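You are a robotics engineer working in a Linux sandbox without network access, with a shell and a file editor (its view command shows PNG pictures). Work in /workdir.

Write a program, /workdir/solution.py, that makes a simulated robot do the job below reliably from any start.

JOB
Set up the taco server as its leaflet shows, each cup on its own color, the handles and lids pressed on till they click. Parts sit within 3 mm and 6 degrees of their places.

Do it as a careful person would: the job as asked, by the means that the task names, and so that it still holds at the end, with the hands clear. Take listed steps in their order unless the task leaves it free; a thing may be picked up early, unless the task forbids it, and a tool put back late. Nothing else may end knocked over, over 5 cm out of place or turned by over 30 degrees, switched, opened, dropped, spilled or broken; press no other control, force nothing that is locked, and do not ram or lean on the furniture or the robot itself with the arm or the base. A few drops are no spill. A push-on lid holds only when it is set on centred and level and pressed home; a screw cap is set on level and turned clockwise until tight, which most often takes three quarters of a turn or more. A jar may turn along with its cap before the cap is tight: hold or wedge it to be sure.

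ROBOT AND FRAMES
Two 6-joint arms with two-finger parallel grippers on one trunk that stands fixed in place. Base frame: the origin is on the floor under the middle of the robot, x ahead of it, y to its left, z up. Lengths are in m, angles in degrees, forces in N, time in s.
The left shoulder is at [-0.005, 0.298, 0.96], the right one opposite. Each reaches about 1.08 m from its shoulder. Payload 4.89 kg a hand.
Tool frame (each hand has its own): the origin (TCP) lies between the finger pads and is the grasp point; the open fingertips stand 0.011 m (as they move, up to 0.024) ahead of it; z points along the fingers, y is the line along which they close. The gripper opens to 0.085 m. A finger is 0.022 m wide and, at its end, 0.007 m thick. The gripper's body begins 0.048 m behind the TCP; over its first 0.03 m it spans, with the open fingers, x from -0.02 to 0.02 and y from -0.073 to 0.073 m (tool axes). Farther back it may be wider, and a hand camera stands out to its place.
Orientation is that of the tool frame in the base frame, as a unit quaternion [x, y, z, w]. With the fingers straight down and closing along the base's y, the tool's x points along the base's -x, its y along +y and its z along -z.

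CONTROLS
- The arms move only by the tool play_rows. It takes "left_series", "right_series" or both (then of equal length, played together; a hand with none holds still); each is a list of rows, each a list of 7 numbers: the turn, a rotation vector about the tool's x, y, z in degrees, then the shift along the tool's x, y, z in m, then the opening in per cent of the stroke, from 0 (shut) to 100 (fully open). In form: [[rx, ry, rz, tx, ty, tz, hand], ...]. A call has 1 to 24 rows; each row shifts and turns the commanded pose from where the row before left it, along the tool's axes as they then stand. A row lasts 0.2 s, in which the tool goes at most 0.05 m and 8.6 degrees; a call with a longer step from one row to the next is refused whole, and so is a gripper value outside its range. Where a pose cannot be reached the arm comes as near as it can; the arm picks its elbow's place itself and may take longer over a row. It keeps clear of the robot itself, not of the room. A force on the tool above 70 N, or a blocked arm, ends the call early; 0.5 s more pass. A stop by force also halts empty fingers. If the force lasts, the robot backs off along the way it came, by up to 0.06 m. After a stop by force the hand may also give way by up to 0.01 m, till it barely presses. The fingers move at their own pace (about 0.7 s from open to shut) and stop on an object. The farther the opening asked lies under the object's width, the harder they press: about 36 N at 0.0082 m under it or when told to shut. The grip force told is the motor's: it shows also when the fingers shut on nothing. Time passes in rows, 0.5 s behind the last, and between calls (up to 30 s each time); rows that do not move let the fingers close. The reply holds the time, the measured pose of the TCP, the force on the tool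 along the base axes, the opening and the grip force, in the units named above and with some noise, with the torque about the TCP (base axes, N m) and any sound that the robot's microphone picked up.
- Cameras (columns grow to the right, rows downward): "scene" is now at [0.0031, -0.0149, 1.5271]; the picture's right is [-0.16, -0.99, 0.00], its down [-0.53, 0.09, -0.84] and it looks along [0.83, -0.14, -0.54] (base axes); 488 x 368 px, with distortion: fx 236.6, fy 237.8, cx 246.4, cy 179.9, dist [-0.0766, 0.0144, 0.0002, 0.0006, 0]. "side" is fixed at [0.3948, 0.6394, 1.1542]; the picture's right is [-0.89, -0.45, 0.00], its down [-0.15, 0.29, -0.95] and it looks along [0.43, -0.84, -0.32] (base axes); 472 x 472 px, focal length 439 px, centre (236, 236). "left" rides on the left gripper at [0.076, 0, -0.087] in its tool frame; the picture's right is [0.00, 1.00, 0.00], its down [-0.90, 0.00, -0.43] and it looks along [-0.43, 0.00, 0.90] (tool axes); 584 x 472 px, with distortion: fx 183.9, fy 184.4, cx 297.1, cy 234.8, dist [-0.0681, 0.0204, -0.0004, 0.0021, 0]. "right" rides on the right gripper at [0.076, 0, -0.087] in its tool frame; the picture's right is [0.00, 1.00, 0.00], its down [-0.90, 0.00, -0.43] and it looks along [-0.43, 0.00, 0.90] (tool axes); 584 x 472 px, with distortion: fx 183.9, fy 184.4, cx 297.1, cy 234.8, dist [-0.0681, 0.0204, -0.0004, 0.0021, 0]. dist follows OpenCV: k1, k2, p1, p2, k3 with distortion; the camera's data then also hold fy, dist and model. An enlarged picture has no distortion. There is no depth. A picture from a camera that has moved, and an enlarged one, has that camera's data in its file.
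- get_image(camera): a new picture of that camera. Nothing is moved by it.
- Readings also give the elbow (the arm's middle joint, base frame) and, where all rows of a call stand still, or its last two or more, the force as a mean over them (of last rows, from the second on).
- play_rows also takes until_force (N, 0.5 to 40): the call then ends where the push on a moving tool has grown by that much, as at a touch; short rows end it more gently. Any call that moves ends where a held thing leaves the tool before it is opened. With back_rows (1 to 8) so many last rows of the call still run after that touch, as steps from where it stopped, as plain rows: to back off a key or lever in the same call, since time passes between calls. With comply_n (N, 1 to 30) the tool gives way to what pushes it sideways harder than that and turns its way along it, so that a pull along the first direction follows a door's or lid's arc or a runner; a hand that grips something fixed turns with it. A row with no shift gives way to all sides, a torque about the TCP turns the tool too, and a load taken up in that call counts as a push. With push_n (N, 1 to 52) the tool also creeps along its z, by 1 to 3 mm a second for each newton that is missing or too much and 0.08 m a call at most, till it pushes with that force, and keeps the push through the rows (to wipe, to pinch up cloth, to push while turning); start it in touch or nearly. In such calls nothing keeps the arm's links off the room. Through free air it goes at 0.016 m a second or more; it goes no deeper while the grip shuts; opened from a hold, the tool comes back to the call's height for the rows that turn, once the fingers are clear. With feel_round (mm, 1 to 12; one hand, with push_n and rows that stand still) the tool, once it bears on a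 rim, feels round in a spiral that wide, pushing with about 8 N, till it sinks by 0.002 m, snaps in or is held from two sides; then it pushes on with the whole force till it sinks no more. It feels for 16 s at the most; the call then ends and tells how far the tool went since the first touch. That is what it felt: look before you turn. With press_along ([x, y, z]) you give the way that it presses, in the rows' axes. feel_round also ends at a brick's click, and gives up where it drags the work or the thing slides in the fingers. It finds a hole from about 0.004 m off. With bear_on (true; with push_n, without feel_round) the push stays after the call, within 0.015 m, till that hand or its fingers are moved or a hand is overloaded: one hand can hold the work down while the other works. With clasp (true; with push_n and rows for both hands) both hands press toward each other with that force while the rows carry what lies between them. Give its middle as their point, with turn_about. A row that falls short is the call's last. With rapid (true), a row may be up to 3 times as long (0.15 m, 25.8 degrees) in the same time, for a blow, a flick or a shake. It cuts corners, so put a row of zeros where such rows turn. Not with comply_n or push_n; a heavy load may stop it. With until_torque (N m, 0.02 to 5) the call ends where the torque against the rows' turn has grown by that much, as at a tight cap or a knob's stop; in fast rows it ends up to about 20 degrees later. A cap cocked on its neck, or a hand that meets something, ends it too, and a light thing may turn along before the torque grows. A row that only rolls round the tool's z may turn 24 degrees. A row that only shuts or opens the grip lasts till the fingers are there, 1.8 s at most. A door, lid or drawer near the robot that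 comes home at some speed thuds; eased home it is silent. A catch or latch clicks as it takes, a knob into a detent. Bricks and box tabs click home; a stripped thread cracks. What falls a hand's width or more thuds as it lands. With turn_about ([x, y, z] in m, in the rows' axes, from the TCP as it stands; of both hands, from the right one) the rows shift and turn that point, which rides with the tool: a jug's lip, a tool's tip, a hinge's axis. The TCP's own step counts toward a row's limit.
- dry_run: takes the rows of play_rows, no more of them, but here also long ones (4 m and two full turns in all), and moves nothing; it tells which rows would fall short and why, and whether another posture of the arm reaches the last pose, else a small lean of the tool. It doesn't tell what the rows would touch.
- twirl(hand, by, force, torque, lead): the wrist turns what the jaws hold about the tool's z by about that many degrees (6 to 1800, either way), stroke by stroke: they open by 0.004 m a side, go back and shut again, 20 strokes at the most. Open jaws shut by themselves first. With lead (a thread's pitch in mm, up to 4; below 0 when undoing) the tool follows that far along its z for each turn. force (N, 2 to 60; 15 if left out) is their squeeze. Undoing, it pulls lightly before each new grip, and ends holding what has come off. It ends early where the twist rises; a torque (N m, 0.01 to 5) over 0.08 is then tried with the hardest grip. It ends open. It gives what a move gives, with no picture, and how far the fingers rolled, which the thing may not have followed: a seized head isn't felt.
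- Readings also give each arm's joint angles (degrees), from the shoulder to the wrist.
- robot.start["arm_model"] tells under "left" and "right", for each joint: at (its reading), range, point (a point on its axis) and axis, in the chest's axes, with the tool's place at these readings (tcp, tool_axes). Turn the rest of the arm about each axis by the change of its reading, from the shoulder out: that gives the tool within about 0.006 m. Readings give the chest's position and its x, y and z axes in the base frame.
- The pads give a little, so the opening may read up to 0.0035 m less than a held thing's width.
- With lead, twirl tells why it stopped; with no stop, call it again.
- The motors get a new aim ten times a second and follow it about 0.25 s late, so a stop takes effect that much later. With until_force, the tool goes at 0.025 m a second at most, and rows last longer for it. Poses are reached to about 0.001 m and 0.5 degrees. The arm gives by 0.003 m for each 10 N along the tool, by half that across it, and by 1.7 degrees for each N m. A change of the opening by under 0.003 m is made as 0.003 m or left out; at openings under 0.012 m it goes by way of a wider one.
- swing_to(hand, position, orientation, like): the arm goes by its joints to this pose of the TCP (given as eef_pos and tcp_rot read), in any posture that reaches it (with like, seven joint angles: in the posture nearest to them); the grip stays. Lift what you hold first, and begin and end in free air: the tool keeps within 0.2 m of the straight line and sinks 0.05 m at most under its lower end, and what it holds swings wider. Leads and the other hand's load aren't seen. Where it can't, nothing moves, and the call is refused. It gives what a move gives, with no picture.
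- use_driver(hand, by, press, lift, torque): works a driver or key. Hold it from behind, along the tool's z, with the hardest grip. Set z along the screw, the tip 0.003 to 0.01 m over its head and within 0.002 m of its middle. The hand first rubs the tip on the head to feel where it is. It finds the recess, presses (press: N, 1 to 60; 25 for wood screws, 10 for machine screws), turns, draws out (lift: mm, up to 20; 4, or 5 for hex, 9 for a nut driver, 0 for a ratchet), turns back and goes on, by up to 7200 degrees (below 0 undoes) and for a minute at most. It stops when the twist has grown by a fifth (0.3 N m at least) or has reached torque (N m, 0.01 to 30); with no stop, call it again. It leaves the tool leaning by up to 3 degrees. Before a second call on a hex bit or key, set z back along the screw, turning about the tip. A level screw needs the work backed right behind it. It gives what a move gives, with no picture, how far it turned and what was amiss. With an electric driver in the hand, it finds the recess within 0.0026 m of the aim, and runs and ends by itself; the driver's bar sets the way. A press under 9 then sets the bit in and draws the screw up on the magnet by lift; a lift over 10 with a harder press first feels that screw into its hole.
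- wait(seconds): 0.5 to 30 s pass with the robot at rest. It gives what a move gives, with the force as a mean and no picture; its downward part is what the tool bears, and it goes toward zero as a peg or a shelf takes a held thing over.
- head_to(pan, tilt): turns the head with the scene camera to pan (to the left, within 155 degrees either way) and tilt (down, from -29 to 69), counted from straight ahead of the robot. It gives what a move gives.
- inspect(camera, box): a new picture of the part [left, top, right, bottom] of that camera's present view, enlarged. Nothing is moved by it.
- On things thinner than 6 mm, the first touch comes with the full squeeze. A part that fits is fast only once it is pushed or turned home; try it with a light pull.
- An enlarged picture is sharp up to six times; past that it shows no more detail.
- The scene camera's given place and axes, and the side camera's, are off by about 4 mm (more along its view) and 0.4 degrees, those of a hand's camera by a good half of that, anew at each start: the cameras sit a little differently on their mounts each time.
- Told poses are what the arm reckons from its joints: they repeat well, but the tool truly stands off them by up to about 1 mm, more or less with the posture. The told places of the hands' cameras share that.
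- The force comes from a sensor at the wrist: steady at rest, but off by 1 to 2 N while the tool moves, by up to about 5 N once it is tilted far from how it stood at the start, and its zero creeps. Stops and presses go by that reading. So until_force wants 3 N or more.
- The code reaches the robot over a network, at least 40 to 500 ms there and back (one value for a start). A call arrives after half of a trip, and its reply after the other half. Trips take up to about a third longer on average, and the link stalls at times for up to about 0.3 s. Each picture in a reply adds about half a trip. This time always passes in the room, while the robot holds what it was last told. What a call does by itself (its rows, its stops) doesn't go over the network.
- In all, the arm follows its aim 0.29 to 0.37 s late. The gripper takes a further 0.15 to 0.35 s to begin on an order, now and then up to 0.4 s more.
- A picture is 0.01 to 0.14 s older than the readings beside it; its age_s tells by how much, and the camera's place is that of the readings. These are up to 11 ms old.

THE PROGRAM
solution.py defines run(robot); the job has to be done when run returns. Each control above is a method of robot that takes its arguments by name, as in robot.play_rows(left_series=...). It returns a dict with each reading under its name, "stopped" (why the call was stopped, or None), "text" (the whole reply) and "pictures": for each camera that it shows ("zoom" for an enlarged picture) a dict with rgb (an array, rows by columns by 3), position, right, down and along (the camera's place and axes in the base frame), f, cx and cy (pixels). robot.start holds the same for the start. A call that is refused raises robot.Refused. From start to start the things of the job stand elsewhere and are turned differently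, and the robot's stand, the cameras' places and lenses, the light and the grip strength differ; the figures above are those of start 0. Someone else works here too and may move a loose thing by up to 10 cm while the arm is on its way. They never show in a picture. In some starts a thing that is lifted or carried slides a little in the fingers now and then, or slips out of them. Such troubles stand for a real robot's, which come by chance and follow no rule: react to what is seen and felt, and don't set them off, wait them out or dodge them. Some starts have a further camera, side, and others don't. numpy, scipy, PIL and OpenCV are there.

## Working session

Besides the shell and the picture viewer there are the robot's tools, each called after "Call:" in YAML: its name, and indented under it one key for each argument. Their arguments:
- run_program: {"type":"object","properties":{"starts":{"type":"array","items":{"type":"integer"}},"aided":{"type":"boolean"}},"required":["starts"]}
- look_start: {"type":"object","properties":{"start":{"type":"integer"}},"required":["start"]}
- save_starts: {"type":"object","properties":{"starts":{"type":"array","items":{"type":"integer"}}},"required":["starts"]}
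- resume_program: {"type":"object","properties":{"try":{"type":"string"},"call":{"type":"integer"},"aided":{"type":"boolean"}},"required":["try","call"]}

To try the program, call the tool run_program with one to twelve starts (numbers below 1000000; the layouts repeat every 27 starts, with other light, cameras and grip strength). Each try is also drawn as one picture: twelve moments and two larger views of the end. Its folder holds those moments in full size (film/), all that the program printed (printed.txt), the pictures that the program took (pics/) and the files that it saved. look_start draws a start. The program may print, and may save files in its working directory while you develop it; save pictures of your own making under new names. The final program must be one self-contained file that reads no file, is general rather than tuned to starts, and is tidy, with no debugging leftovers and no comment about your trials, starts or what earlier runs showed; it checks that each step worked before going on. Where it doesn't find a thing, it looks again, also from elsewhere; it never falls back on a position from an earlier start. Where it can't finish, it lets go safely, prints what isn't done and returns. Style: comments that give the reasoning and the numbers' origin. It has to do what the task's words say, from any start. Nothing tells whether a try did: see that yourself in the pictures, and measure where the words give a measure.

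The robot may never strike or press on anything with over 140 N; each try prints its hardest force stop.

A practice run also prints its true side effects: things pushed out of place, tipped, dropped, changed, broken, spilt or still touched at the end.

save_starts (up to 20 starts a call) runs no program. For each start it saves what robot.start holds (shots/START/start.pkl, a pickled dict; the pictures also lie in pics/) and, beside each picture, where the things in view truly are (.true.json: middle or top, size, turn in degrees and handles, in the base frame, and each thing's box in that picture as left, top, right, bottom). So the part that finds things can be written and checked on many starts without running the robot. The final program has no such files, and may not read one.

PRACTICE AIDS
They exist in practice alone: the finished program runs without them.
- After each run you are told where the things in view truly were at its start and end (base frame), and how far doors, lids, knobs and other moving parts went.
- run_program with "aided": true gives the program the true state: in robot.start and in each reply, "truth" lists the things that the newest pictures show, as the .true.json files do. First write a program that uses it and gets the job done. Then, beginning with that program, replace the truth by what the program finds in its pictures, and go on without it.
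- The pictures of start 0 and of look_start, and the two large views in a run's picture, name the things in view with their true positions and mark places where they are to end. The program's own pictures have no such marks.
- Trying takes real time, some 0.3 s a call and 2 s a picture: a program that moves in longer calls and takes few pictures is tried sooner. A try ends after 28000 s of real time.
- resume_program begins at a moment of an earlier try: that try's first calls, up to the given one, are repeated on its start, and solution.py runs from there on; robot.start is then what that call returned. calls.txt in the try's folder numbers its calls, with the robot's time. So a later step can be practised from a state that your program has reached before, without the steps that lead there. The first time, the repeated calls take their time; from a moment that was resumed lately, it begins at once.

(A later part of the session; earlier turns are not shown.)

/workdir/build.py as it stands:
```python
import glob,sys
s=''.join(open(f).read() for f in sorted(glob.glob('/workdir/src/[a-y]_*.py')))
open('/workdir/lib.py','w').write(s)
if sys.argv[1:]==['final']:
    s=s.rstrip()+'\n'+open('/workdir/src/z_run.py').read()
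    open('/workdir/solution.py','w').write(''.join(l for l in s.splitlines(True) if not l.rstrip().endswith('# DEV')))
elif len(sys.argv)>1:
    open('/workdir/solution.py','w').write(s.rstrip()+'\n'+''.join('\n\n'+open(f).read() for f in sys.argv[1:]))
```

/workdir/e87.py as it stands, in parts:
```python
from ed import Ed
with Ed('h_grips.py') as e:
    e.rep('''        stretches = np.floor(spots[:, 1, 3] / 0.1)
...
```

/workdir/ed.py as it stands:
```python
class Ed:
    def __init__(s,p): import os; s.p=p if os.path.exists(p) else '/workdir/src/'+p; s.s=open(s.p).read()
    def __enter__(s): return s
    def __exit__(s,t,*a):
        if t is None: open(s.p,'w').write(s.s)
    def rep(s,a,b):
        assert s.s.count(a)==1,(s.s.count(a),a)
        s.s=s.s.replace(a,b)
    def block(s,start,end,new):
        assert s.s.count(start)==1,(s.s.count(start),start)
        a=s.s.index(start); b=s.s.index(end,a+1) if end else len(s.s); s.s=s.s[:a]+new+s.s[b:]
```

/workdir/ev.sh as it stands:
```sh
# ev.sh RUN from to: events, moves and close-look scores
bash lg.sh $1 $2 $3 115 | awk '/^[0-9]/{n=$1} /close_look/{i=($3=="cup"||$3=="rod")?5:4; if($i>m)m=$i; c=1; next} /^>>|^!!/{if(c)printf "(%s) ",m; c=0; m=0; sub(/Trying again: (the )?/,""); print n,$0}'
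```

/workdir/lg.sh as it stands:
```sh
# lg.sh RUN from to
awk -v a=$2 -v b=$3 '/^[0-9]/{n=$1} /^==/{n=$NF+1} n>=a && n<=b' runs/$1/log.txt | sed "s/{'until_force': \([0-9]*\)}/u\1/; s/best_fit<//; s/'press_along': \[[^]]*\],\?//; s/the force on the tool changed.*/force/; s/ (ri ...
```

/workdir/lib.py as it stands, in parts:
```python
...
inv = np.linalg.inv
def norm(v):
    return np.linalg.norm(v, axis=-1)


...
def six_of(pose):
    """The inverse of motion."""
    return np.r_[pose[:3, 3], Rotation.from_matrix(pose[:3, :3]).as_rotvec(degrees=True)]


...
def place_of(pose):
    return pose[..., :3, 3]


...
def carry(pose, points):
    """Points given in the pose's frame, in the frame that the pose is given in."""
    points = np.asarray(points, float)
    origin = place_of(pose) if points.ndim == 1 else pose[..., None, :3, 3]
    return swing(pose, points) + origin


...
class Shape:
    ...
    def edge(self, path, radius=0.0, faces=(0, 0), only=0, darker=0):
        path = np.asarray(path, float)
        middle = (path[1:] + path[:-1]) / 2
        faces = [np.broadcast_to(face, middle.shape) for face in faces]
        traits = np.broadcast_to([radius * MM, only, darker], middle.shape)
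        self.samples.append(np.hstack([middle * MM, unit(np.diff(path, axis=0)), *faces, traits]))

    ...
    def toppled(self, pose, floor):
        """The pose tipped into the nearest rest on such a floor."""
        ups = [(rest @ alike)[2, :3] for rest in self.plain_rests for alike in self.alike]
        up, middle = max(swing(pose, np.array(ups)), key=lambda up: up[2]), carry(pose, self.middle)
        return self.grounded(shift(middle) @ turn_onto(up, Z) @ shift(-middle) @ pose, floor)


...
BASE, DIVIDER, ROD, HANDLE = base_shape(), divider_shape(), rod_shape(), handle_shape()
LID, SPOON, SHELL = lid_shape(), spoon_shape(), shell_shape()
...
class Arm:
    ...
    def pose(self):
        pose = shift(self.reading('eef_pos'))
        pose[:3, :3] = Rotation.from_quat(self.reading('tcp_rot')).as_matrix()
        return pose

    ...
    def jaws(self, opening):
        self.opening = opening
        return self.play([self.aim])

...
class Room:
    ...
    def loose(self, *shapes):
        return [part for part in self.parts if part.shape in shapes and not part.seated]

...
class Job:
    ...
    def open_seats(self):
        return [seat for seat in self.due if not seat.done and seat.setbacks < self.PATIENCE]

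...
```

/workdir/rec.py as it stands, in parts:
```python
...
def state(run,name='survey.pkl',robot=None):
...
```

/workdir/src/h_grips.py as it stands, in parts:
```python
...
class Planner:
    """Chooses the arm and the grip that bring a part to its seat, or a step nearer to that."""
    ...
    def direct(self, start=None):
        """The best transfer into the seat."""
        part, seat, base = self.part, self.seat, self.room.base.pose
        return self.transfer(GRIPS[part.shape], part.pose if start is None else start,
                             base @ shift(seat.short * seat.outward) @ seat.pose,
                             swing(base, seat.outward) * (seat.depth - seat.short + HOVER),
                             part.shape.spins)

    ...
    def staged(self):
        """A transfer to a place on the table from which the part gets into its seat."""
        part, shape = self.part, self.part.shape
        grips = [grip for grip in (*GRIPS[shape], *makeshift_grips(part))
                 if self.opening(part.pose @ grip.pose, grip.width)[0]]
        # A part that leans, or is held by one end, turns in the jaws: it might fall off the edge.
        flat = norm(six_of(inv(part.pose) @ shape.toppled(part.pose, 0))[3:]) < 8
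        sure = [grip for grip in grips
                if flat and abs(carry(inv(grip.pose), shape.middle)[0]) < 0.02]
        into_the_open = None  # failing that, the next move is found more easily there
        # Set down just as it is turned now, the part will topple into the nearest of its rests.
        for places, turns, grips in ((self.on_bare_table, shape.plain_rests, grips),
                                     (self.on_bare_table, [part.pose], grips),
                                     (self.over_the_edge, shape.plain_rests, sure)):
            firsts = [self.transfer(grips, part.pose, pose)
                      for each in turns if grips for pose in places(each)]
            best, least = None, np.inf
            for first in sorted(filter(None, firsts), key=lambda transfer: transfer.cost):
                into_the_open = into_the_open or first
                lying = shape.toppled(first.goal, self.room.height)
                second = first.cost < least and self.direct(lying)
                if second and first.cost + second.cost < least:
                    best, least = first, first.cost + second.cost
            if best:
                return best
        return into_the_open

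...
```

```bash
cd /workdir; cat src/g_survey.py; bash ev.sh 047_start169 178 2000 | cut -c1-200 | head -70
```

```text
# --------------------------------------------------------------------------
# Looking over the table
# --------------------------------------------------------------------------

# Large parts come first: each one that is found hides false matches of the smaller ones.
KIT = {BOARD: 1, DIVIDER: 4, SHELL: 3, SPOON: 3, **dict.fromkeys(CUPS.values(), 1),
       ROD: 1, HANDLE: 2, LID: 3}
# From here neither arm hides the table from the head's camera.
PARKED = {'right': (0.32, -0.5, 1.0), 'left': (0.45, 0.5, 1.05)}


class Survey:
    """Keeps the room's model up to date."""

    def __init__(self, room):
        self.room, self.rig = room, room.rig
        self.stale = True  # is a new look over the table due?
        self.mirages = []  # (shape, place) of sightings that a close look did not bear out
        self.missed = set()  # the shapes of which a part went missing: it may have tumbled

    def park(self, arm):
        if norm(place_of(arm.pose) - PARKED[arm.side]) > 0.02:
            self.room.travel(arm, shift(PARKED[arm.side]) @ DOWN)

    def begin(self):
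        """Find the table, the leaflets and the base, and true up the cameras on the base."""
        room, head = self.room, self.rig.head
        for arm in self.rig.arms[::-1]:
            arm.move(shift(PARKED[arm.side]) @ DOWN, ROW_SHIFT)
        for y in (-0.3, 0.0, -0.6, 0.3):
            self.rig.face(np.array([0.8, y, room.height]))
            wide = head.view(lattice((0.5, 1.4), (y - 0.8, y + 0.8), [room.height]))
            room.find_edges(wide)
            guesses = candidates(BASE, BASE.rests, [wide], room.cells[room.top], (), 6 * MM)
            if any(self.seek_base(place_of(guess)) for guess in distinct(guesses, BASE, 2)):
                break
        else:
            raise Setback('the base is not in sight')
        self.note_leaflets(wide)
        self.measure_base(self.rig.arms[0])
        self.true_up(head)
        wide.pose = wide.pose @ head.error
        room.find_edges(wide)
        self.note_leaflets(wide)
        self.measure_front(self.rig.arms[0])

    def measure_front(self, arm):
        """Measure the table's front edge from above: the head takes its face for more table."""
        room = self.room
        edge, views = room.front @ shift(carry(inv(room.front), -0.1 * Y) * Y + 0.01 * X), []
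        for end in EDGE.bounds:
            room.travel(arm, room.lookout(arm, carry(edge, end / 2 + 0.08 * X), 0.3))
            views.append(arm.camera.view(carry(edge, [0 * end, end])))
        edge = home_in(EDGE, edge[None], views, (0.01, 0, 0, 0, 0, 0.5))
        fit = Fit(EDGE, edge, views, (0.01, 1e-5, 1e-5, 1e-3, 1e-3, 1))
        if fit.score > 0.5:
            room.put_front(place_of(fit.pose), swing(fit.pose, X))

    def note_leaflets(self, view):
        room = self.room
        fits = find(LEAFLET, [view], room.cells[room.top], 2)[:2]
        room.parts = [room.base] + [Part(LEAFLET, fit.pose) for fit in fits]

    def seek_base(self, near):
        """Look for the base with the head's camera, round a place."""
        room = self.room
        view = self.rig.head.view(near + lattice((-0.2, 0.2), (-0.27, 0.27), [0]))
        places = room.cells[room.top & (norm(room.cells - near) < 0.15)]
        fits = find(room.landmark, [view], places, 1, hints=[room.base.pose] if room.base else ())
        if not fits or fits[0].score < 0.3:
            return False
        x, y, _ = place_of(fits[0].pose)
        yaw = heading(swing(fits[0].pose, X))
        level = shift((x, y, room.height)) @ turn(Z, yaw) @ BASE.rests[0]
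        room.base = room.base or Part(BASE, level)
        room.put_base(level)
        return True

    def measure_base(self, arm):
        """Measure how the hand's camera sits, and with it the base and the table's height."""
        room, views = self.room, []
        for spin, lean in ((0, (0, -25)), (0, (0, 0)), (150, (15, 0)), (-150, (-15, 0))):
            toward = swing(turn(np.r_[lean, 0]), -Z)
            room.travel(arm, room.lookout(arm, room.base.middle, 0.25, toward, (spin,)))
            views.append(arm.camera.view(room.base.surround(0.015)))
        pose = home_in(BASE, room.base.pose[None], views, (0.01, 0.01, 0.01, 0, 0, 1))
        arm.camera.error, pose = mount_error(views, pose)
        arm.camera.trued = True
        room.put_base(pose)
        room.height = pose[2, 3] - BASE_THICK * MM

    def true_up(self, camera):
        """Measure how a camera sits, from one view of the base, whose pose is known."""
        room = self.room
        if camera.arm:
            room.travel(camera.arm, room.lookout(camera.arm, room.base.middle, 0.3))
        view = camera.view(room.base.surround(0.02))
        told = view.pose
        camera.trued = self.align(view, (4 * MM, 4 * MM, 8 * MM, 0.4, 0.4, 0.4))
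        camera.error = inv(told) @ view.pose

    def align(self, view, slack):
        """Correct the pose of a view so that it shows the base where it is."""
        shape, base = self.room.landmark, self.room.base.pose
        screens = self.room.screens(but=self.room.base)
        seen = home_in(shape, base[None], [view], (*[2 * slack[0]] * 3, 0, 0, slack[5]))
        fit = Fit(shape, seen, [view], slack, view.pose, screens=screens, expected=base)
        if fit.score > 0.4:
            view.pose = base @ inv(fit.pose) @ view.pose
        return fit.score > 0.4

    def views_on_base(self, arm, points):
        """Views of some points from a hand and from the head, with the base measured anew."""
        room = self.room
        near, far = arm.camera.view(points), self.rig.head.view(points)
        fit = best_fit(room.landmark, room.base.pose, [near], (4 * MM, 4 * MM, 0, 0, 0, 1),
                       (1 * MM, 1 * MM, 0.5 * MM, 0.05, 0.05, 0.2), room.screens(but=room.base),
                       shift(points.mean(0)))
        if fit.score < 0.4:
            raise Lost('the base is not where it was')
        room.put_base(fit.pose)
        return [near, far] if self.align(far, (1 * MM, 1 * MM, 1e-5, 1e-3, 1e-3, 0.05)) else [near]

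    def take_stock(self, stagger=0.0):
        """Find all loose parts, in views from the head and from above. They lie round the base."""
        room, arm = self.room, self.rig.arms[0]
        for each in self.rig.arms:
            self.park(each)
        if len(room.parts) > 3:
            self.seek_base(room.base.middle)
        cells = room.cells[room.top]
        front, right = cells.min(0)[:2]
        bounds = np.linspace(right, room.base.middle[1] + 0.55 + abs(stagger), 5)
        tiles = [lattice(front + np.array(xs), ys, (room.height, room.height + 0.06))
                 for i, ys in enumerate(zip(bounds - 0.02, bounds[1:] + 0.02))
                 for xs in ((0, 0.32), (0.27, 0.59))[::(-1) ** i]]
        views = [self.rig.head.view(tile) for tile in tiles]
        for tile in tiles:
            middle = tile.mean(0)
            room.travel(arm, room.lookout(arm, middle + (stagger, stagger, 0), 0.3))
            views.append(arm.camera.view(middle + lattice((-0.16, 0.16), (-0.18, 0.18), [0])))
        self.sort_out(views)
        self.stale = False

    def sort_out(self, views):
        room, hints = self.room, {}
        room.parts = [part for part in room.parts
                      if part.seated or part.astray or part.shape in (BASE, LEAFLET)]
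        fresh = room.parts
        on_base = room.distance_from([room.base]) < 6 * MM
        places = room.cells + Z * BASE_THICK * MM * on_base[..., None]
        for shape, count in KIT.items():
            for view in views:
                view.block([(part.pose, part.shape.solids) for part in fresh])
            count -= sum(part.shape is shape for part in room.parts)
            possible = room.top & (~on_base | (shape in self.missed))
            fits = count and find(shape, views, places[possible], count, room.parts,
                                  hints.get(shape, ()), shape in self.missed)
            fresh = [Part(shape, fit.pose) for fit in sorted(fits or (), key=self.doubt)[:count]]
            room.parts = room.parts + fresh
            if shape is BOARD and fresh:
                hints = {shape: fresh[0].pose @ poses for shape, poses in ON_THE_BOARD.items()}
        room.find_clutter(views)

    def views_round(self, points, distance, sides):
        """Views of some points from the head, and from the right hand on so many sides."""
        room, arm, views = self.room, self.rig.arms[0], []
        self.park(self.rig.other(arm))
        for toward in unit(circle(-Z, 0.5, sides)[1:]):
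            with suppress(Blocked):
                room.travel(arm, room.lookout(arm, points.mean(0), distance, toward))
                views.append(arm.camera.view(points))
        views.append(self.rig.head.view(points))
        for view in views:
            view.block(room.screens())
        return views

    def trace(self, part):
        """Find out how a part lies that has fallen, looking ever farther round where it fell."""
        room, shape, looks = self.room, part.shape, []
        ends = (part.middle + [[0 * Z], [0.7 * part.trail]]) * (1, 1, 0)
        room.parts.remove(part)
        self.missed.add(shape)
        screens = room.screens()
        # It may have dropped into a hole of the base or the board, but it is none of its fellows.
        fellow = [shape.bounds + [[-4 * MM], [4 * MM]]]
        solids = [(other.pose, fellow if other.shape is shape else other.shape.solids)
                  for other in room.parts if other.shape not in (BASE, BOARD)]
        for scatter in (0.03, 0.05, 0.08):
            wide = 0.05 + 3 * scatter
            square = lattice((-wide, wide), (-wide, wide), [room.height + 0.02])
            views = self.views_round(np.vstack(ends + square), 0.25, 5)
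            for view, other in itertools.product(views, room.parts):
                view.explain(other.shape, other.pose)
            fits = find_anyhow(part, views, room.height, scatter, screens, solids)
            if fits:
                guess = Part(shape, min(fits, key=self.doubt).pose)
                looks.append(self.close_look(guess))
                if looks[-1].score > 0.5:
                    break
                self.mirages.append((shape, guess.middle))
        if not any(fit.score > 0.3 for fit in looks):
            raise Lost(f'the fallen {shape.name} is not in sight')
        part.pose, part.trail = max(looks, key=lambda fit: fit.score).pose, 0 * Z
        room.parts.append(part)

    def trace_all(self):
        for part in [part for part in self.room.parts if part.astray]:
            self.trace(part)

    def close_look(self, part):
        """Fit a fallen part in views from three sides. If it may as well be lying flat, it is."""
        room, shape = self.room, part.shape
        views = self.views_round(part.surround(0.01), 0.22, 3)
        free = free_fit(shape, part.pose, views, room.screens())
        floor = room.height + BASE_THICK * MM * room.is_on_base(part.middle)
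        flat = free_fit(shape, shape.toppled(free.pose, floor), views, room.screens(),
                        (3 * MM, 3 * MM, 0.1 * MM, 0.1, 0.1, 5))
        return flat if flat.score > 0.9 * free.score else free

    def miss(self, part):
        """Note that a part is not as it was seen. If that happens again, it may be leaning."""
        if not part.astray:  # else a close look has had its say
            self.mirages.append((part.shape, part.middle))
            part.astray = part.shape in self.missed
            self.missed.add(part.shape)

    def doubt(self, fit):
        middle = carry(fit.pose, fit.shape.middle)
        failures = sum(shape is fit.shape and norm(place - middle) < 0.015
                       for shape, place in self.mirages)
        return -fit.score * 0.5 ** failures


179 !! handle is not where it was.
208 >> handle tilt 94 at [ .845 -.101 .747] push(r w0 t40>40 c25) 30s
(.30) 267 !! fallen handle is not in sight.
296 !! no handle is in sight and in reach.
(.39) 351 !! fallen handle is not in sight.
381 >> handle tilt 94 at [.786 .26 .747] table(r w51 t20>20 c203) 6s
384 !! handle is not where it was.
(.56) 447 !! fallen handle is not in sight.
477 !! no handle is in sight and in reach.
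(.42) 531 !! fallen handle is not in sight.
561 !! no handle is in sight and in reach.
(.56) 640 >> handle tilt 139 at [1.036 .021 .789] table(r w16 t40>40 c183) 12s
649 !! jaws missed the handle.
649 !! Stopped: a step cannot be finished
651 !! ['handle']
```

```bash
cd /workdir; cat t82.py; cat rec.py; ls runs/047_start169 | head -40; cat res.sh
```

```text
from rec import *
import time
np.set_printoptions(precision=3,suppress=True)
job=state(sys.argv[1],'job%s.pkl'%sys.argv[2]); room=job.room
seat=job.open_seats()[0]
for part in [p for p in room.parts if p.astray]:
    print(part.shape.name,part.middle,'rel seat',six_of(inv(room.base.pose@seat.pose)@part.pose)*[1e3,1e3,1e3,1,1,1])
    pl=Planner(room,part,seat)
    for m in sys.argv[3].split(','):
        t=time.time(); tr=getattr(pl,m)()
        if m=='ways_out': print(np.array(tr)[:6]*1e3)
        else: print(m,tr and (tr.grip.width,tr.cost,(part.pose@tr.grip.pose)[:3,2],tr.goal[:3,2],place_of(tr.goal-part.pose)),'%.0fs'%(time.time()-t))
import pickle,glob,sys
exec(open('/workdir/lib.py').read()); exec(open('/workdir/viz.py').read()); exec(open('/workdir/dev_log.py').read())
from mont import mont
np.set_printoptions(precision=2,suppress=True,linewidth=200)
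class Lazy(dict):
    def __getitem__(s,n):
        d=dict.__getitem__(s,n); v=View(dict(d,rgb=cv2.imdecode(d['png'],1)),d['pose'],d['screens'],d['cast'] if 'cast' in d else s.casts.get(d['cam'],np.float32(1))); v.n,v.cam,v.tool,v.truth=d['n'],d['cam'],d['tool'],d['truth']; return v
def rec(run):
    import os
    files=sorted(glob.glob(f'/workdir/runs/{run}/views*.pkl'))
    if files:
        V=Lazy(); V.casts={}; sp='/workdir/shots/%s/start.pkl'%run.split('start')[1]
        if os.path.exists(sp):
            class R_: start=pickle.load(open(sp,'rb'))
            r=Rig(R_); V.casts={c.name:c.cast for c in (r.head,r.arms[0].camera,r.arms[1].camera)}
        for f in files:
            f=open(f,'rb')
            while f.peek(1): d=pickle.load(f); V[d['n']]=d
        return V,pickle.load(open(f'/workdir/runs/{run}/rec.pkl','rb'))['fits']
    D=pickle.load(open(f'/workdir/runs/{run}/rec.pkl','rb')); V={}
    for d in D['views']:
        v=View(d,d['pose'],d['screens']); v.n,v.cam,v.tool,v.truth=d['n'],d['cam'],d['tool'],d['truth']; V[v.n]=v
    return V,D['fits']
def state(run,name='survey.pkl',robot=None):
    s=undump(f'/workdir/runs/{run}/{name}',robot)
    for p in s.room.parts: p.skin=skin(p.shape)
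    if not hasattr(s.room,'low'): s.room.low=s.room.top&False
    for a in s.rig.arms: a.aim=getattr(a,'aim',a.pose)
    r=s.room; r.stand=getattr(r,"stand",r.top&False)
    for p in r.parts: p.astray=getattr(p,"astray",False); p.berths=getattr(p,"berths",[]); p.trail=getattr(p,"trail",0*Z)
    if not hasattr(r,'front'):
        c=r.cells[r.top]; r.strange=r.top&False; r.roof=np.zeros(r.top.shape)
        n=-r.walls[1][1]; r.put_front(c[np.argmin(c@n)]+FRONT_FIX*n,n)
        r.front=r.front@shift(carry(inv(r.front),r.base.middle)*Y)
        r.strange=ndimage.binary_opening(r.top&~r.bare&~r.low&(r.distance_from(r.parts)>0.06),iterations=4)&(r.cells[...,1]>r.base.middle[1]+.4)
    if hasattr(s,'survey'): s.survey.missed=getattr(s.survey,'missed',set())
    for st in getattr(s,'steps',()):
        for q in st: q.failed_grips=getattr(q,'failed_grips',[])
    return s
FRONT_FIX=.008
def mm(six): return (six*[1e3,1e3,1e3,1,1,1]).round(1)
calls.txt
film
film.png
job117.pkl
job142.pkl
job163.pkl
job176.pkl
job180.pkl
job210.pkl
job269.pkl
job298.pkl
job353.pkl
job383.pkl
job385.pkl
job449.pkl
job45.pkl
job47.pkl
job479.pkl
job533.pkl
job563.pkl
job62.pkl
job64.pkl
job642.pkl
job649.pkl
job651.pkl
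job79.pkl
job81.pkl
job96.pkl
job98.pkl
log.txt
pics
printed.txt
rec.pkl
solution.py
views000.pkl
views001.pkl
views002.pkl
views003.pkl
views004.pkl
views005.pkl
# res.sh RUN N [inject]
python3 build.py; python3 -c "
from rec import *
dump(state('$1','job$2.pkl',Counted.__new__(Counted)),'/workdir/resume.pkl')"
sed "s#^RESUME=None#RESUME=('/workdir/resume.pkl',$2)#" dev_job.py > dev_res.py; python3 build.py dev_log.py $3 dev_res.py
```

```bash
cd /workdir; cat src/f_room.py
```

```text
# --------------------------------------------------------------------------
# The table, what stands on it, and ways through it
# --------------------------------------------------------------------------

CELL = 4 * MM


def skin(shape):
    """Points on a part's surface, each with a radius, for keeping clear of it."""
    radii = np.abs(shape.wire[:, 12])
    points = [np.c_[shape.wire[:, :3], radii][radii < 6 * MM]]
    step = max(6 * MM, shape.radius / 25)
    for low, high in shape.solids:
        grid = filling(low, high, step)
        grid = grid[(grid[:, 2] == high[2]) | (grid[:, 0] == low[0])]  # its top and its front
        if shape.round_about == 2:
            grid = grid[norm(grid[:, :2]) <= high[0]]
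        points.append(np.c_[grid, np.zeros(len(grid))])
    return np.vstack(points)


def gap_to(cloud, pose, boxes, enough):
    """The least distance from boxes at a pose to the cloud, or enough if it is more."""
    local = carry(inv(pose), cloud[:, :3])
    reach = enough + cloud[:, 3:]
    near = ((local > boxes[:, 0].min(0) - reach) & (local < boxes[:, 1].max(0) + reach)).all(1)
    if not near.any():
        return enough
    beyond = np.maximum(boxes[:, 0] - local[near, None], local[near, None] - boxes[:, 1])
    distance = norm(np.maximum(beyond, 0)) + np.minimum(beyond.max(-1), 0)
    return min(enough, (distance.min(1) - cloud[near, 3]).min())


class Part:
    """One part of the kit and where it was last seen."""

    def __init__(self, shape, pose):
        self.shape, self.pose = shape, pose
        self.skin = skin(shape)
        self.seated = False
        self.astray = False  # has it fallen, so that it may lie or lean in any way?
        self.trail = 0 * Z   # from its pose, the stretch along which it may have left the hand
        self.berths = []     # where it was taken and was to go: it may have dropped in there

    @property
    def middle(self):
        return carry(self.pose, self.shape.middle)

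    def cloud(self):
        give = self.shape.give * self.seated  # sideways only: from above it is given a wider berth
        return np.c_[carry(self.pose, self.skin[:, :3]) + 2 * give * Z, self.skin[:, 3] - give]

    def surround(self, margin):
        """The corners of a box round the part, for aiming a camera."""
        return carry(self.pose, corners_of([self.shape.bounds + [[-margin], [margin]]]))


class Room:
    """The table top as a grid of cells, the parts on it, and the walls along its far edges."""

    GRID_X, GRID_Y = np.arange(0.3, 1.5, CELL), np.arange(-1.2, 0.9, CELL)
    HOLDER_HEIGHT = 30 * MM  # the shells' rack is no higher
    POST_HEIGHT = 0.22       # a strange thing may carry posts that are too thin to be mapped
    LINK_DISC = cv2.getStructuringElement(cv2.MORPH_ELLIPSE, (29, 29))  # a link's width, in cells

    def __init__(self, rig):
        self.rig = rig
        self.height = USUAL_HEIGHT
        self.base, self.parts = None, []
        self.walls = []  # (a point on it, its normal into the room)
        self.front = np.eye(4)  # the pose of the table's front edge
        self.clutter = np.zeros((0, 4))
        self.roof = np.zeros((len(self.GRID_X), len(self.GRID_Y)))  # the arms' links stay over it
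        self.top = self.bare = self.low = self.stand = self.strange = self.roof > 0

    @property
    def cells(self):
        return lattice(self.GRID_X, self.GRID_Y, [self.height]).reshape(*self.top.shape, 3)

    def cell_of(self, points):
        """The indices of the cells under some points."""
        steps = np.rint((points[..., :2] - (self.GRID_X[0], self.GRID_Y[0])) / CELL).astype(int)
        return tuple(np.moveaxis(np.clip(steps, 0, np.array(self.top.shape) - 1), -1, 0))

    def find_edges(self, view):
        """Outline the table. Its back and its right end are taken for walls."""
        shown, index = view.spot(carry(inv(view.pose), self.cells))
        table = ndimage.binary_opening(shown & view.colours['table'][index], iterations=4)
        labels, _ = ndimage.label(table)
        sizes = np.bincount(labels[table])
        table &= sizes[labels] > 0.1 * sizes.max()
        corners = cv2.boxPoints(cv2.minAreaRect(self.cells[table][:, :2].astype(np.float32)))
        corners = np.c_[corners, np.zeros(4)]
        sides = [((a + b) / 2, unit(corners.mean(0) - (a + b) / 2))
                 for a, b in zip(corners, np.roll(corners, 1, 0))]
        self.top = np.all([(self.cells - point) @ normal > 0 for point, normal in sides], 0)
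        *self.walls, (point, normal) = [max(sides, key=lambda side: side[1] @ way)
                                        for way in (Y, -X, X)]
        self.put_front(point, normal)

    def put_front(self, point, normal):
        self.front = shift((*point[:2], self.height)) @ turn(Z, heading(normal))
        self.top = self.top & ((self.cells - place_of(self.front)) @ normal > 0)

    def find_clutter(self, views):
        """Map all that is no known part. Space is empty where a view shows the table through it."""
        def sightings(points):
            empty, filled = np.zeros((2, *points.shape[:-1]), bool)
            for view in views:
                shown, index = view.spot(carry(inv(view.pose), points))
                table = ndimage.binary_opening(view.colours['table'])[index]
                empty, filled = empty | (shown & table), filled | shown
            return empty, filled & ~empty

        self.bare, covered = sightings(self.cells)
        holders = [part for part in self.parts if part.shape in (BASE, DIVIDER, SHELL)]
        # What has no holder of its own leaves bare table behind.
        self.bare |= self.distance_from([self.base, *set(self.parts) - set(holders)]) < 0.012
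        self.bare &= self.top
        covered &= ndimage.binary_erosion(self.top, iterations=3)
        # A cup's strong colour tints the table round it.
        self.low = self.low | (self.distance_from(holders) < 0.1)
        covered &= self.low | (self.distance_from(self.loose(*CUPS.values())) > 0.035)
        covered = ndimage.binary_opening(covered & (self.distance_from(self.parts) > 6 * MM))
        levels = np.arange(CELL / 2, 0.16, 2 * CELL)
        columns = self.cells[:, :, None] + levels[:, None] * Z
        solid = np.zeros(columns.shape[:-1], bool)
        solid[covered] = np.cumprod(~sightings(columns[covered])[0], 1)
        # No view shows the table through the space over a wide holder.
        solid[self.low] &= levels < self.HOLDER_HEIGHT
        if not self.stand.any():
            self.stand = self.distance_from(self.loose(DIVIDER)) < 0.026
        solid[self.stand & ~self.bare] = levels < STAND_HEIGHT * MM
        points = columns[solid & ~ndimage.binary_erosion(solid, border_value=1)]
        self.clutter = np.c_[points, np.full(len(points), CELL)]
        strange = self.top & ~self.bare & ~self.low & (self.distance_from(self.parts) > 0.06)
        self.strange = ndimage.binary_opening(strange, iterations=4)

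    def map_roof(self):
        """Note for each cell how high things stand within a link's radius of it."""
        roof, cloud = self.height * self.top + self.POST_HEIGHT * self.strange, self.obstacles()
        np.maximum.at(roof, self.cell_of(cloud), cloud[:, 2])
        self.roof = cv2.dilate(roof, self.LINK_DISC)

    def loose(self, *shapes):
        return [part for part in self.parts if part.shape in shapes and not part.seated]

    def distance_from(self, parts):
        """Each cell's distance from the nearest of the parts, seen from above."""
        free = np.ones_like(self.top)
        for part in parts:
            free[self.cell_of(part.cloud())] = False
        return ndimage.distance_transform_edt(free) * (CELL if parts else np.inf)

    def put_base(self, pose):
        """Note where the base is; what sits on it goes along."""
        change = pose @ inv(self.base.pose)
        for part in self.parts:
            if part is self.base or part.seated:
                part.pose = change @ part.pose

    @property
    def landmark(self):
        """The wire model by which the base is measured."""
        dividers = sum(part.seated and part.shape is DIVIDER for part in self.parts)
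        return RACK if dividers == len(SLOTS_X) else BASE

    def is_on_base(self, points):
        """Does a point, or any of several, lie over the base?"""
        return (np.abs(carry(inv(self.base.pose), points)) < BASE.bounds[1])[..., :2].all(-1).any()

    def obstacles(self, but=None):
        """Points, each with a radius, on all that stands on the table and along its front edge."""
        apart = [but, *[arm.held for arm in self.rig.arms]]
        edge = carry(self.front, lattice([0], span(0.8, CELL), [-CELL]))
        return np.vstack([self.clutter, np.c_[edge, np.zeros(len(edge))],
                          *[part.cloud() for part in self.parts if part not in apart]])

    def screens(self, but=None):
        """The boxes that may hide a part. What sits in the base also hides its hole's rim."""
        rim = np.array([[-1], [1]]) * 2 * MM * (but is self.base)
        return [(part.pose, part.shape.solids + rim * (-0.2 if part.shape is DIVIDER else 1))
                for part in self.parts if part is not but]

    def allows(self, arm, poses, mind_other=False, leeway=0.0):
        """Which tool poses does the arm reach, clear of the room (and of the other arm)?"""
        allowed = np.isfinite(arm.posture(poses)[2])
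        centres, radii = arm.spheres(poses)
        hand = carry(poses, corners_of(hand_boxes(STROKE)[:6]))
        headroom = centres[..., 2] - radii - self.roof[self.cell_of(centres)]
        allowed = allowed & (headroom > 0.02 - leeway).all(-1)
        for point, normal in self.walls:
            allowed = allowed & ((centres - point) @ normal > radii + 0.02 - leeway).all(-1)
            allowed = allowed & ((hand - point) @ normal > 0.004 - 0.5 * leeway).all(-1)
        if mind_other:
            other = self.rig.other(arm)
            theirs = np.vstack([other.spheres(other.pose)[0], place_of(other.pose)])
            ours = np.concatenate([centres, hand], -2)
            allowed = allowed & (norm(ours[..., None, :] - theirs) > 0.13).all((-1, -2))
        return allowed

    def clearance(self, pose, opening, cloud, enough, load=None):
        """The gap round the hand (and its load: a shape and its pose in the hand), up to enough."""
        bodies = [(pose, hand_boxes(opening))]
        if load:
            bodies.append((pose @ load[1], np.array(load[0].solids)))
        corners = np.vstack([carry(at, corners_of(boxes)) for at, boxes in bodies])
        local = carry(inv(self.base.pose), corners)
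        over_base = local[(np.abs(local[:, :2]) < BASE.bounds[1, :2]).all(1), 2]
        local = carry(inv(self.front), corners)
        over_table = local[local[:, 0] > -2 * MM, 2]
        heights = np.r_[over_base, over_table] + 1.5 * MM  # the fingertips may graze these tops
        return min([*(gap_to(cloud, *body, enough) for body in bodies), *heights])

    def raised(self, arm, pose, height):
        """The pose lifted to that height, and drawn toward the shoulder if it has to be."""
        pose = shift(Z * max(0.0, height - pose[2, 3])) @ pose
        inward = unit((arm.root - place_of(pose)) * (1, 1, 0))
        poses = shift(np.arange(0, 0.1, 0.005)[:, None] * inward) @ pose
        return poses[np.argmax(self.allows(arm, poses))]

    def passable(self, arm, path):
        """Can the arm follow these poses without its wrist running into a stop?"""
        return (self.allows(arm, path, mind_other=True, leeway=5 * MM).all()
                and np.abs(np.diff(arm.posture(path)[1])).max(initial=0) < 90)

    def eased(self, arm, pose):
        """The pose drawn in to the table's front and to a tilt of 45 degrees: there it can turn."""
        along = swing(pose, Z)
        righted = turn(unit(np.cross(along, -Z)), max(angle_between(along, -Z) - 45, 0)) @ pose
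        poses = moved_to(turn(Z, span(90, 10)) @ righted, (0.68, 0.6 * arm.root[1], pose[2, 3]))
        poses = poses[np.argsort(np.abs(arm.posture(poses)[1] - 0.8 * arm.posture(pose)[1]))]
        return next((each for each in poses if self.passable(arm, between(pose, each))), poses[0])

    def route(self, arm, goal):
        """The lowest way to the goal that passes everything by 15 mm: up, across and down."""
        self.map_roof()
        start, room, cloud = arm.aim, 0.015, self.obstacles()
        load = arm.held and (arm.held.shape, arm.hold)
        opening = max(arm.width, arm.opening)
        needed = [min(self.clearance(end, opening, cloud, room, load) - 2 * MM, 0.01)
                  for end in (start, goal)]
        for height in max(start[2, 3], goal[2, 3]) + np.arange(0, 0.25, 0.01):
            up, over = self.raised(arm, start, height), self.raised(arm, goal, height)
            for stops, long_way in itertools.product(
                    ([up, over], [self.eased(arm, up), self.eased(arm, over)]), (False, True)):
                legs = [(start, up, needed[0]), (up, stops[0], room), (*stops, room),
                        (stops[1], over, room), (over, goal, needed[1])]
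                legs = [(between(a, b, long_way=long_way and i == 2), gap)
                        for i, (a, b, gap) in enumerate(legs)
                        if i == 0 or not np.allclose(a, b, atol=1e-5)]
                path = np.concatenate([poses for poses, _ in legs])
                # The first leg may be leaving a tight spot.
                if (self.passable(arm, path[len(legs[0][0]) - 1:])
                        and all(self.clearance(pose, opening, cloud, gap, load) >= gap
                                for poses, gap in legs[::-1] for pose in poses)
                        and arm.manages(path)):
                    # A standing row ends each leg, or the arm would cut the corner.
                    return [pose for poses, _ in legs for pose in (*poses, poses[-1])]
        raise Blocked(f'the {arm.side} arm finds no clear way')

    def travel(self, arm, goal):
        stopped = arm.follow(self.route(arm, goal))
        if stopped or norm(place_of(goal) - place_of(arm.pose)) > 0.01:
            raise Setback(stopped or f'the {arm.side} arm did not get there')

    def lookout(self, arm, point, distance, toward=-Z, spins=(0, 45, -45, 90, -90)):
        """A tool pose from which the hand's camera sees a point, along toward or nearly so."""
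        out = unit((point - arm.root) * (1, 1, 0))
        spin, lean, sway, off_axis = lattice(spins, range(0, 50, 10), (0, 15, -15, 30, -30),
                                             (-15, -5, 5, 15)).T
        poses = (turn(np.cross(out, Z), lean) @ turn(out, sway) @ turn_onto(-Z, toward)
                 @ turn(Z, spin) @ DOWN)
        # The fingers come into the picture 30 degrees off the tool's axis.
        sight = np.einsum('nij,nj->ni', poses[:, :3, :3], swing(turn(-Y, off_axis), Z))
        poses = moved_to(poses, point - distance * sight - swing(poses, place_of(arm.camera.mount)))
        cost = (angle_between(sight, toward) + 0.1 * np.abs(spin - spins[0])
                + 0.2 * (lean + np.abs(sway)) + 0.5 * np.abs(off_axis - 5))
        corners = carry(poses, corners_of(hand_boxes(STROKE)))
        cost += 100 * self.strange[self.cell_of(corners)].any(-1)
        cost[~self.allows(arm, poses)] = np.inf
        cloud = self.obstacles()
        for i in np.argsort(cost):
            if np.isfinite(cost[i]) and self.clearance(poses[i], STROKE, cloud, 0.02) >= 0.02:
                return poses[i]
        raise Blocked(f'the {arm.side} camera finds no place to look from')
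```

```bash
cd /workdir; cat > e88.py <<'E'
from ed import Ed
with Ed('h_grips.py') as e:
    e.rep("""        # A part that leans, or is held by one end, turns in the jaws: it might fall off the edge.
        flat = norm(six_of(inv(part.pose) @ shape.toppled(part.pose, 0))[3:]) < 8
        sure = [grip for grip in grips
                if flat and abs(carry(inv(grip.pose), shape.middle)[0]) < 0.02]
""","""        # Only a broad part lies safely on the table's edge, and only if it is set down flat:
        # one that leans, or is held by one end, turns in the jaws.
        flat = norm(six_of(inv(part.pose) @ shape.toppled(part.pose, 0))[3:]) < 8
        sure = [grip for grip in grips if flat and shape in (DIVIDER, SHELL)
                and abs(carry(inv(grip.pose), shape.middle)[0]) < 0.02]
""")
E
python3 e88.py; python3 build.py; python3 - <<'E'
from rec import *
import time
job=state('047_start169','job163.pkl'); room=job.room
seat=job.open_seats()[0]
for part in room.loose(HANDLE):
    print(part.middle, part.pose[:3,:3])
    pl=Planner(room,part,seat)
    t=time.time(); tr=pl.staged()
    print(tr and (tr.grip.width,tr.cost,(part.pose@tr.grip.pose)[:3,2],place_of(tr.goal),tr.goal[:3,:3]),time.time()-t)
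    part.pose=part.shape.toppled(tr.goal,room.height)
    pl=Planner(room,part,seat)
    tr=pl.direct(); print('direct',tr and tr.cost)
    tr=pl.staged();print(tr and (tr.grip.width,tr.cost,(part.pose@tr.grip.pose)[:3,2],place_of(tr.goal),tr.goal[:3,:3]),time.time()-t)
    part.pose=part.shape.toppled(tr.goal,room.height)
    pl=Planner(room,part,seat)
    tr=pl.direct(); print('direct',tr and tr.cost)
E
grep -n "handle" runs/047_start169/log.txt | head -12 | cut -c1-200; grep -l "" runs/*_start{7,34,61,88,115,142}/log.txt
```

```text
[ 1.06 -0.11  0.75] [[ 0.   -1.   -0.03]
 [-0.07 -0.03  1.  ]
 [-1.    0.   -0.07]]
(0.009800000000000001, np.float64(117.17736648988061), array([ 0.61,  0.02, -0.79]), array([ 0.71, -0.73,  0.75]), array([[-0.05,  0.71,  0.71],
       [ 0.05,  0.71, -0.71],
       [-1.  ,  0.  , -0.08]])) 5.270184755325317
direct None
(0.0738, np.float64(27.786647064036234), array([ 0.27, -0.27, -0.92]), array([ 0.65, -0.56,  0.75]), array([[ 0.08, -0.  , -1.  ],
       [-0.  , -1.  ,  0.  ],
       [-1.  ,  0.  , -0.08]])) 10.937981843948364
direct 82.33259223010111
199:   fit handle free_fit<find 0.88 [59, 59, 36, 45, 43] [-0.  0.  0. -0.  0. -0.]
200:   fit handle free_fit<find 0.88 [59, 59, 36, 45, 43] [ 0. -0. -0. -0.  0.  0.]
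201:   fit handle free_fit<find 0.59 [63, 56, 64, 65] [ 0.  -0.  -0.  -0.  -0.1  0. ]
202:   fit handle free_fit<find 0.59 [63, 56, 64, 65] [ 0.  -0.   0.   0.  -0.1  0. ]
203:   fit handle free_fit<find 0.88 [59, 59, 36, 45, 43] [ 0. -0. -0. -0.  0.  0.]
204:   fit handle free_fit<find 0.59 [63, 56, 64, 65] [ 0.  -0.2 -0.1  1.3 -0.1  0.1]
205:   fit handle free_fit<find 0.59 [63, 56, 64, 65] [ 0.  -0.  -0.  -0.  -0.1  0. ]
206:   fit handle free_fit<find 0.24 [28, 28, 9, 28, 36, 28, 2, 11] [ 0.  -0.1  0.1  1.1  0.   0.1]
207:   fit handle free_fit<find 0.59 [63, 56, 64, 65] [ 0.  -0.1  0.  -0.3 -0.1 -0. ]
208:   fit handle free_fit<find 0.59 [63, 56, 64, 65] [ 0.  -0.2 -0.1  1.2 -0.1  0.1]
209:   fit handle free_fit<find 0.88 [59, 59, 36, 45, 43] [-0. -0. -0. -0.  0. -0.]
210:   fit handle free_fit<find 0.33 [46, 41, 46, 46, 41, 52, 56] [ 0.   1.4 -0.  -0.6 -0.  -0.1]
runs/023_start7/log.txt
runs/029_start34/log.txt
runs/038_start61/log.txt
runs/040_start88/log.txtgrep: runs/*_start115/log.txt: No such file or directory
grep: runs/*_start142/log.txt: No such file or directory
```

```bash
cd /workdir; for r in 029_start34 038_start61 040_start88 047_start169; do echo $r; bash ev.sh $r 0 2000 | grep handle | head -6| cut -c1-160; done; grep -h ">> handle" runs/03[89]*/log.txt runs/047*/log.txt | cut -c1-140 | sort | awk '{print}' | grep -v "tilt 0" | head -40; sed -n 1,140p src/e_arm.py
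```

```text
029_start34
146 >> handle tilt 0 at [ .959 -.369 .771] seat(r w10 t8>7 c3) 0s
168 >> handle tilt 94 at [ 1.06 -.112 .745] table(r w10 t38>37 c128) 9s
181 >> handle tilt 94 at [ .919 -.62 .746] seat(r w13 t50>61 c191) 0s
190 !! jaws missed the handle.
192 >> handle tilt 95 at [ .92 -.619 .753] seat(r w10 t51>43 c137) 0s
195 !! handle is not where it was.
038_start61
140 >> handle tilt 0 at [ .96 -.367 .771] seat(r w10 t8>7 c3) 0s
163 >> handle tilt 94 at [ 1.061 -.11 .746] table(r w10 t38>37 c128) 6s
176 >> handle tilt 94 at [ .919 -.62 .746] seat(r w10 t51>43 c138) 0s
177 !! handle needs another grip.
179 >> handle tilt 94 at [ .919 -.62 .746] seat(r w13 t50>61 c190) 0s
189 !! jaws missed the handle.
040_start88
399 >> handle tilt 0 at [ .96 -.369 .77 ] seat(r w10 t8>7 c3) 0s
420 >> handle tilt 94 at [ 1.062 -.112 .745] edge(r w10 t38>37 c117) 9s
433 >> handle tilt 95 at [ .589 -.002 .745] seat(r w10 t72>22 c43) 0s
047_start169
140 >> handle tilt 0 at [ .96 -.368 .772] seat(r w10 t8>7 c3) 0s
163 >> handle tilt 94 at [ 1.061 -.111 .747] edge(r w10 t37>38 c118) 10s
176 >> handle tilt 94 at [ .589 -.021 .747] seat(r w10 t72>22 c43) 0s
179 !! handle is not where it was.
208 >> handle tilt 94 at [ .845 -.101 .747] push(r w0 t40>40 c25) 30s
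(.30) 267 !! fallen handle is not in sight.
>> handle tilt 123 at [ 0.704 -0.169  0.757] table(r w74 t2>30 c34) 8s
>> handle tilt 139 at [1.036 0.021 0.789] table(r w16 t40>40 c183) 12s
>> handle tilt 8 at [ 0.727 -0.235  0.782] seat(r w10 t8>0 c1) 0s
>> handle tilt 94 at [ 0.589 -0.021  0.747] seat(r w10 t72>22 c43) 0s
>> handle tilt 94 at [ 0.64  -0.62   0.746] seat(r w74 t51>43 c80) 0s
>> handle tilt 94 at [ 0.64  -0.68   0.747] seat(r w74 t51>43 c80) 0s
>> handle tilt 94 at [ 0.641 -0.561  0.746] seat(r w74 t51>43 c82) 0s
>> handle tilt 94 at [ 0.661 -0.58   0.747] seat(r w74 t51>43 c82) 0s
>> handle tilt 94 at [ 0.661 -0.701  0.747] seat(r w74 t51>43 c90) 0s
>> handle tilt 94 at [ 0.662 -0.759  0.748] seat(r w74 t51>43 c79) 0s
>> handle tilt 94 at [ 0.719 -0.7    0.748] seat(r w74 t57>37 c97) 0s
>> handle tilt 94 at [ 0.845 -0.101  0.747] push(r w0 t40>40 c25) 30s
>> handle tilt 94 at [ 0.894 -0.187  0.746] table(r w10 t0>0 c51) 10s
>> handle tilt 94 at [ 0.894 -0.187  0.747] table(r w10 t0>0 c51) 10s
>> handle tilt 94 at [ 0.9   -0.616  0.746] table(r w74 t0>0 c2) 8s
>> handle tilt 94 at [ 0.904 -0.618  0.746] seat(r w13 t50>61 c272) 0s
>> handle tilt 94 at [ 0.909 -0.618  0.746] seat(r w13 t50>61 c243) 0s
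>> handle tilt 94 at [ 0.914 -0.62   0.746] seat(r w13 t50>61 c214) 0s
>> handle tilt 94 at [ 0.916 -0.237  0.747] seat(r w10 t37>57 c118) 0s
>> handle tilt 94 at [ 0.919 -0.62   0.746] seat(r w10 t51>43 c138) 0s
>> handle tilt 94 at [ 0.919 -0.62   0.746] seat(r w13 t50>61 c190) 0s
>> handle tilt 94 at [ 0.958 -0.552  0.746] table(r w74 t7>7 c3) 8s
>> handle tilt 94 at [ 0.977 -0.234  0.747] table(r w10 t15>15 c61) 9s
>> handle tilt 94 at [ 0.977 -0.264  0.747] table(r w74 t7>7 c3) 7s
>> handle tilt 94 at [ 0.981 -0.164  0.746] edge(r w74 t15>15 c12) 12s
>> handle tilt 94 at [ 0.982 -0.168  0.746] edge(r w74 t23>22 c36) 14s
>> handle tilt 94 at [ 0.994 -0.289  0.747] table(r w10 t8>8 c68) 7s
>> handle tilt 94 at [ 1.061 -0.11   0.746] table(r w10 t38>37 c128) 6s
>> handle tilt 94 at [ 1.061 -0.111  0.747] edge(r w10 t37>38 c118) 10s
>> handle tilt 94 at [0.592 0.08  0.746] seat(r w10 t72>22 c43) 0s
>> handle tilt 94 at [0.786 0.26  0.747] table(r w51 t20>20 c203) 6s
>> handle tilt 95 at [ 0.639 -0.62   0.747] seat(r w74 t51>43 c80) 0s
# --------------------------------------------------------------------------
# The robot
# --------------------------------------------------------------------------

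USUAL_HEIGHT = 0.74  # of a table; it is measured later, with the base on it
STROKE = 85.3 * MM
PAD_HALF_WIDTH = 11 * MM
ROW_SHIFT, ROW_TURN, ROWS_A_CALL = 0.04, 8.0, 24  # a little under what play_rows allows


def tip_ahead(opening):
    """How far the fingertips stand ahead of the TCP: they swing on links 57 mm long."""
    return np.sqrt(0.057 ** 2 - (opening / 2 - 0.006) ** 2) - 0.0325


def hand_boxes(opening):
    """Boxes round the gripper in the tool's frame, as measured in pictures of it."""
    tip, half = tip_ahead(opening) / MM, opening / 2 / MM
    boxes = [((-19, -48 - 0.7 * half, tip - 75), (19, 48 + 0.7 * half, tip - 60)),  # links
             ((-20, -64 - 0.3 * half, -100), (20, 64 + 0.3 * half, tip - 75)),
             ((-38, -38, -220), (38, 38, -90)),    # body
             ((-56, -17, -126), (-30, 17, -80)),   # the box on its back
             ((84, -17, -125), (100, 17, -82)),    # camera
             ((38, -17, -125), (84, 17, -91))]
    for side in (1, -1):
        for wide, inner, outer, back, front in ((11, 0, 6.5, 38, 0),      # pad
                                                (7.5, 6.5, 13.5, 45, 7),  # its carrier
                                                (14, 0, 32, 60, 42)):     # knuckle
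            low, high = sorted((side * (half + inner), side * (half + outer)))
            boxes.append(((-wide, low, tip - back), (wide, high, tip - front)))
    return np.array(boxes) * MM


def between(start, end, step=ROW_SHIFT, long_way=False):
    """Poses from start (left out) to end, at most one row apart.

    The turn about the vertical is made on its own, so that what is held stays upright.
    """
    change = end[:3, :3] @ start[:3, :3].T
    yaw = np.degrees(np.arctan2(change[1, 0] - change[0, 1], change[0, 0] + change[1, 1]))
    rest = six_of(turn(Z, -yaw) @ end @ inv(start))[3:]
    yaw -= long_way * np.copysign(360, yaw)
    way = place_of(end) - place_of(start)
    count = int(max(norm(way) / step, np.hypot(yaw, norm(rest)) / ROW_TURN)) + 1
    share = np.arange(1, count + 1) / count
    return moved_to(turn(Z, yaw * share) @ turn(rest, share) @ start,
                    place_of(start) + share[:, None] * way)


class Camera:
    """A camera's lens and place, so as to ask for the enlarged picture of some points."""

    SHARPEST = 6  # an enlarged picture gains no detail past this
    TABLE_TINT = np.float32([0.85, 1, 1.2])  # the table's blue, as cameras see it on average

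    def __init__(self, rig, name, arm=None):
        self.rig, self.name, self.arm = rig, name, arm
        self.lens = rig.robot.start['pictures'][name]
        self.size = np.array(self.lens['rgb'].shape[1::-1])
        self.mount = inv(self.carrier) @ camera_pose(self.lens)
        self.error = np.eye(4)  # from its told pose to its true one
        self.trued = False
        self.cast = self.colour_cast()

    @property
    def carrier(self):
        return self.arm.pose if self.arm else np.eye(4)

    def pixels(self, points):
        lens = self.lens
        local = carry(inv(self.carrier @ self.mount @ self.error), points)
        flat = np.clip(local[:, :2] / np.maximum(local[:, 2:], 0.01), -2, 2)
        k1, k2 = lens.get('dist', (0, 0))[:2]
        square = dot(flat, flat)[:, None]
        return (lens['cx'], lens['cy']) + lens['f'] * flat * (1 + square * (k1 + k2 * square))

    def colour_cast(self):
        """The camera's gain in each colour. The bluest third of what lies ahead is table."""
        pixels = self.pixels(lattice(np.arange(0.6, 1, 0.005), span(0.7, 0.005), [USUAL_HEIGHT]))
        columns, rows = pixels[((pixels > 0) & (pixels < self.size)).all(1)].astype(int).T
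        rgb = cv2.blur(np.float32(self.lens['rgb']), (3, 3))[rows, columns] + 4
        rgb = rgb[np.argsort(rgb[:, 0] / rgb[:, 2])[len(rgb) // 10:len(rgb) // 3]]
        tint = np.median([self.TABLE_TINT, *(rgb / rgb[:, 1:2])], 0)
        return (tint / self.TABLE_TINT) ** 0.7  # the rest may be sheen or shade

    def view(self, points):
        pixels = self.pixels(points)
        low, high = np.clip([pixels.min(0), pixels.max(0)], 0, self.size)
        half = max(((high - low) / self.size).max(), 1 / self.SHARPEST) * self.size / 2
        middle = np.clip((low + high) / 2, half, self.size - half)
        box = [int(round(v)) for v in (*(middle - half), *(middle + half))]
        picture = self.rig.robot.inspect(camera=self.name, box=box)['pictures']['zoom']
        return View(picture, camera_pose(picture) @ self.error, self.rig.screens(), self.cast)


class Arm:
    """One arm with its gripper and its camera."""

    LEAST_ELBOW = 9    # nearer to full stretch the arm follows its rows badly
    WRIST_RANGE = 173  # its stop is at 175
    WRIST_FOLD = 269   # the first wrist joint's stop is at 273
    LEAST_SKEW = 18    # the wrist locks where the tool comes parallel to the elbow's axis

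    def __init__(self, rig, side):
        self.rig, self.side = rig, side
        model = rig.robot.start['arm_model'][side]
        joints = np.array(model['point']) + rig.readings['chest position']
        across, tool = unit(model['axis'][1]), unit(model['axis'][6])
        self.root = joints[0]
        self.upper = norm(np.cross(joints[3] - joints[1], across))
        self.fore = norm(np.cross(joints[4] - joints[3], across))
        # The upper arm, the forearm and the hand each swing in a plane of their own.
        self.planes = (joints[[1, 3, 5]] - self.root) @ across
        to_tcp = np.array(model['tcp']) - model['point'][5]
        self.wrist_link, self.hand_length = norm(np.cross(to_tcp, tool)), abs(to_tcp @ tool)
        self.aim, self.opening = self.pose, self.width  # as last asked for
        self.camera = Camera(rig, side, self)
        # The part in the hand, its pose in the tool's frame, and its width between the pads.
        self.held = self.hold = self.held_width = None

    def reading(self, name):
        return self.rig.readings[f'{self.side}_{name}']

    @property
    def pose(self):
        pose = shift(self.reading('eef_pos'))
        pose[:3, :3] = Rotation.from_quat(self.reading('tcp_rot')).as_matrix()
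        return pose

    @property
    def width(self):
        return self.reading('width')

    @property
    def is_holding(self):
        """Empty jaws press only when they are shut; at rest the force reads under 0.4 N."""
        return self.width > 2 * MM and self.reading('gripper_force') > 0.7

    def posture(self, poses):
        """The arm, elbow up, for tool poses: its links, its wrist's roll, and its strain.
```

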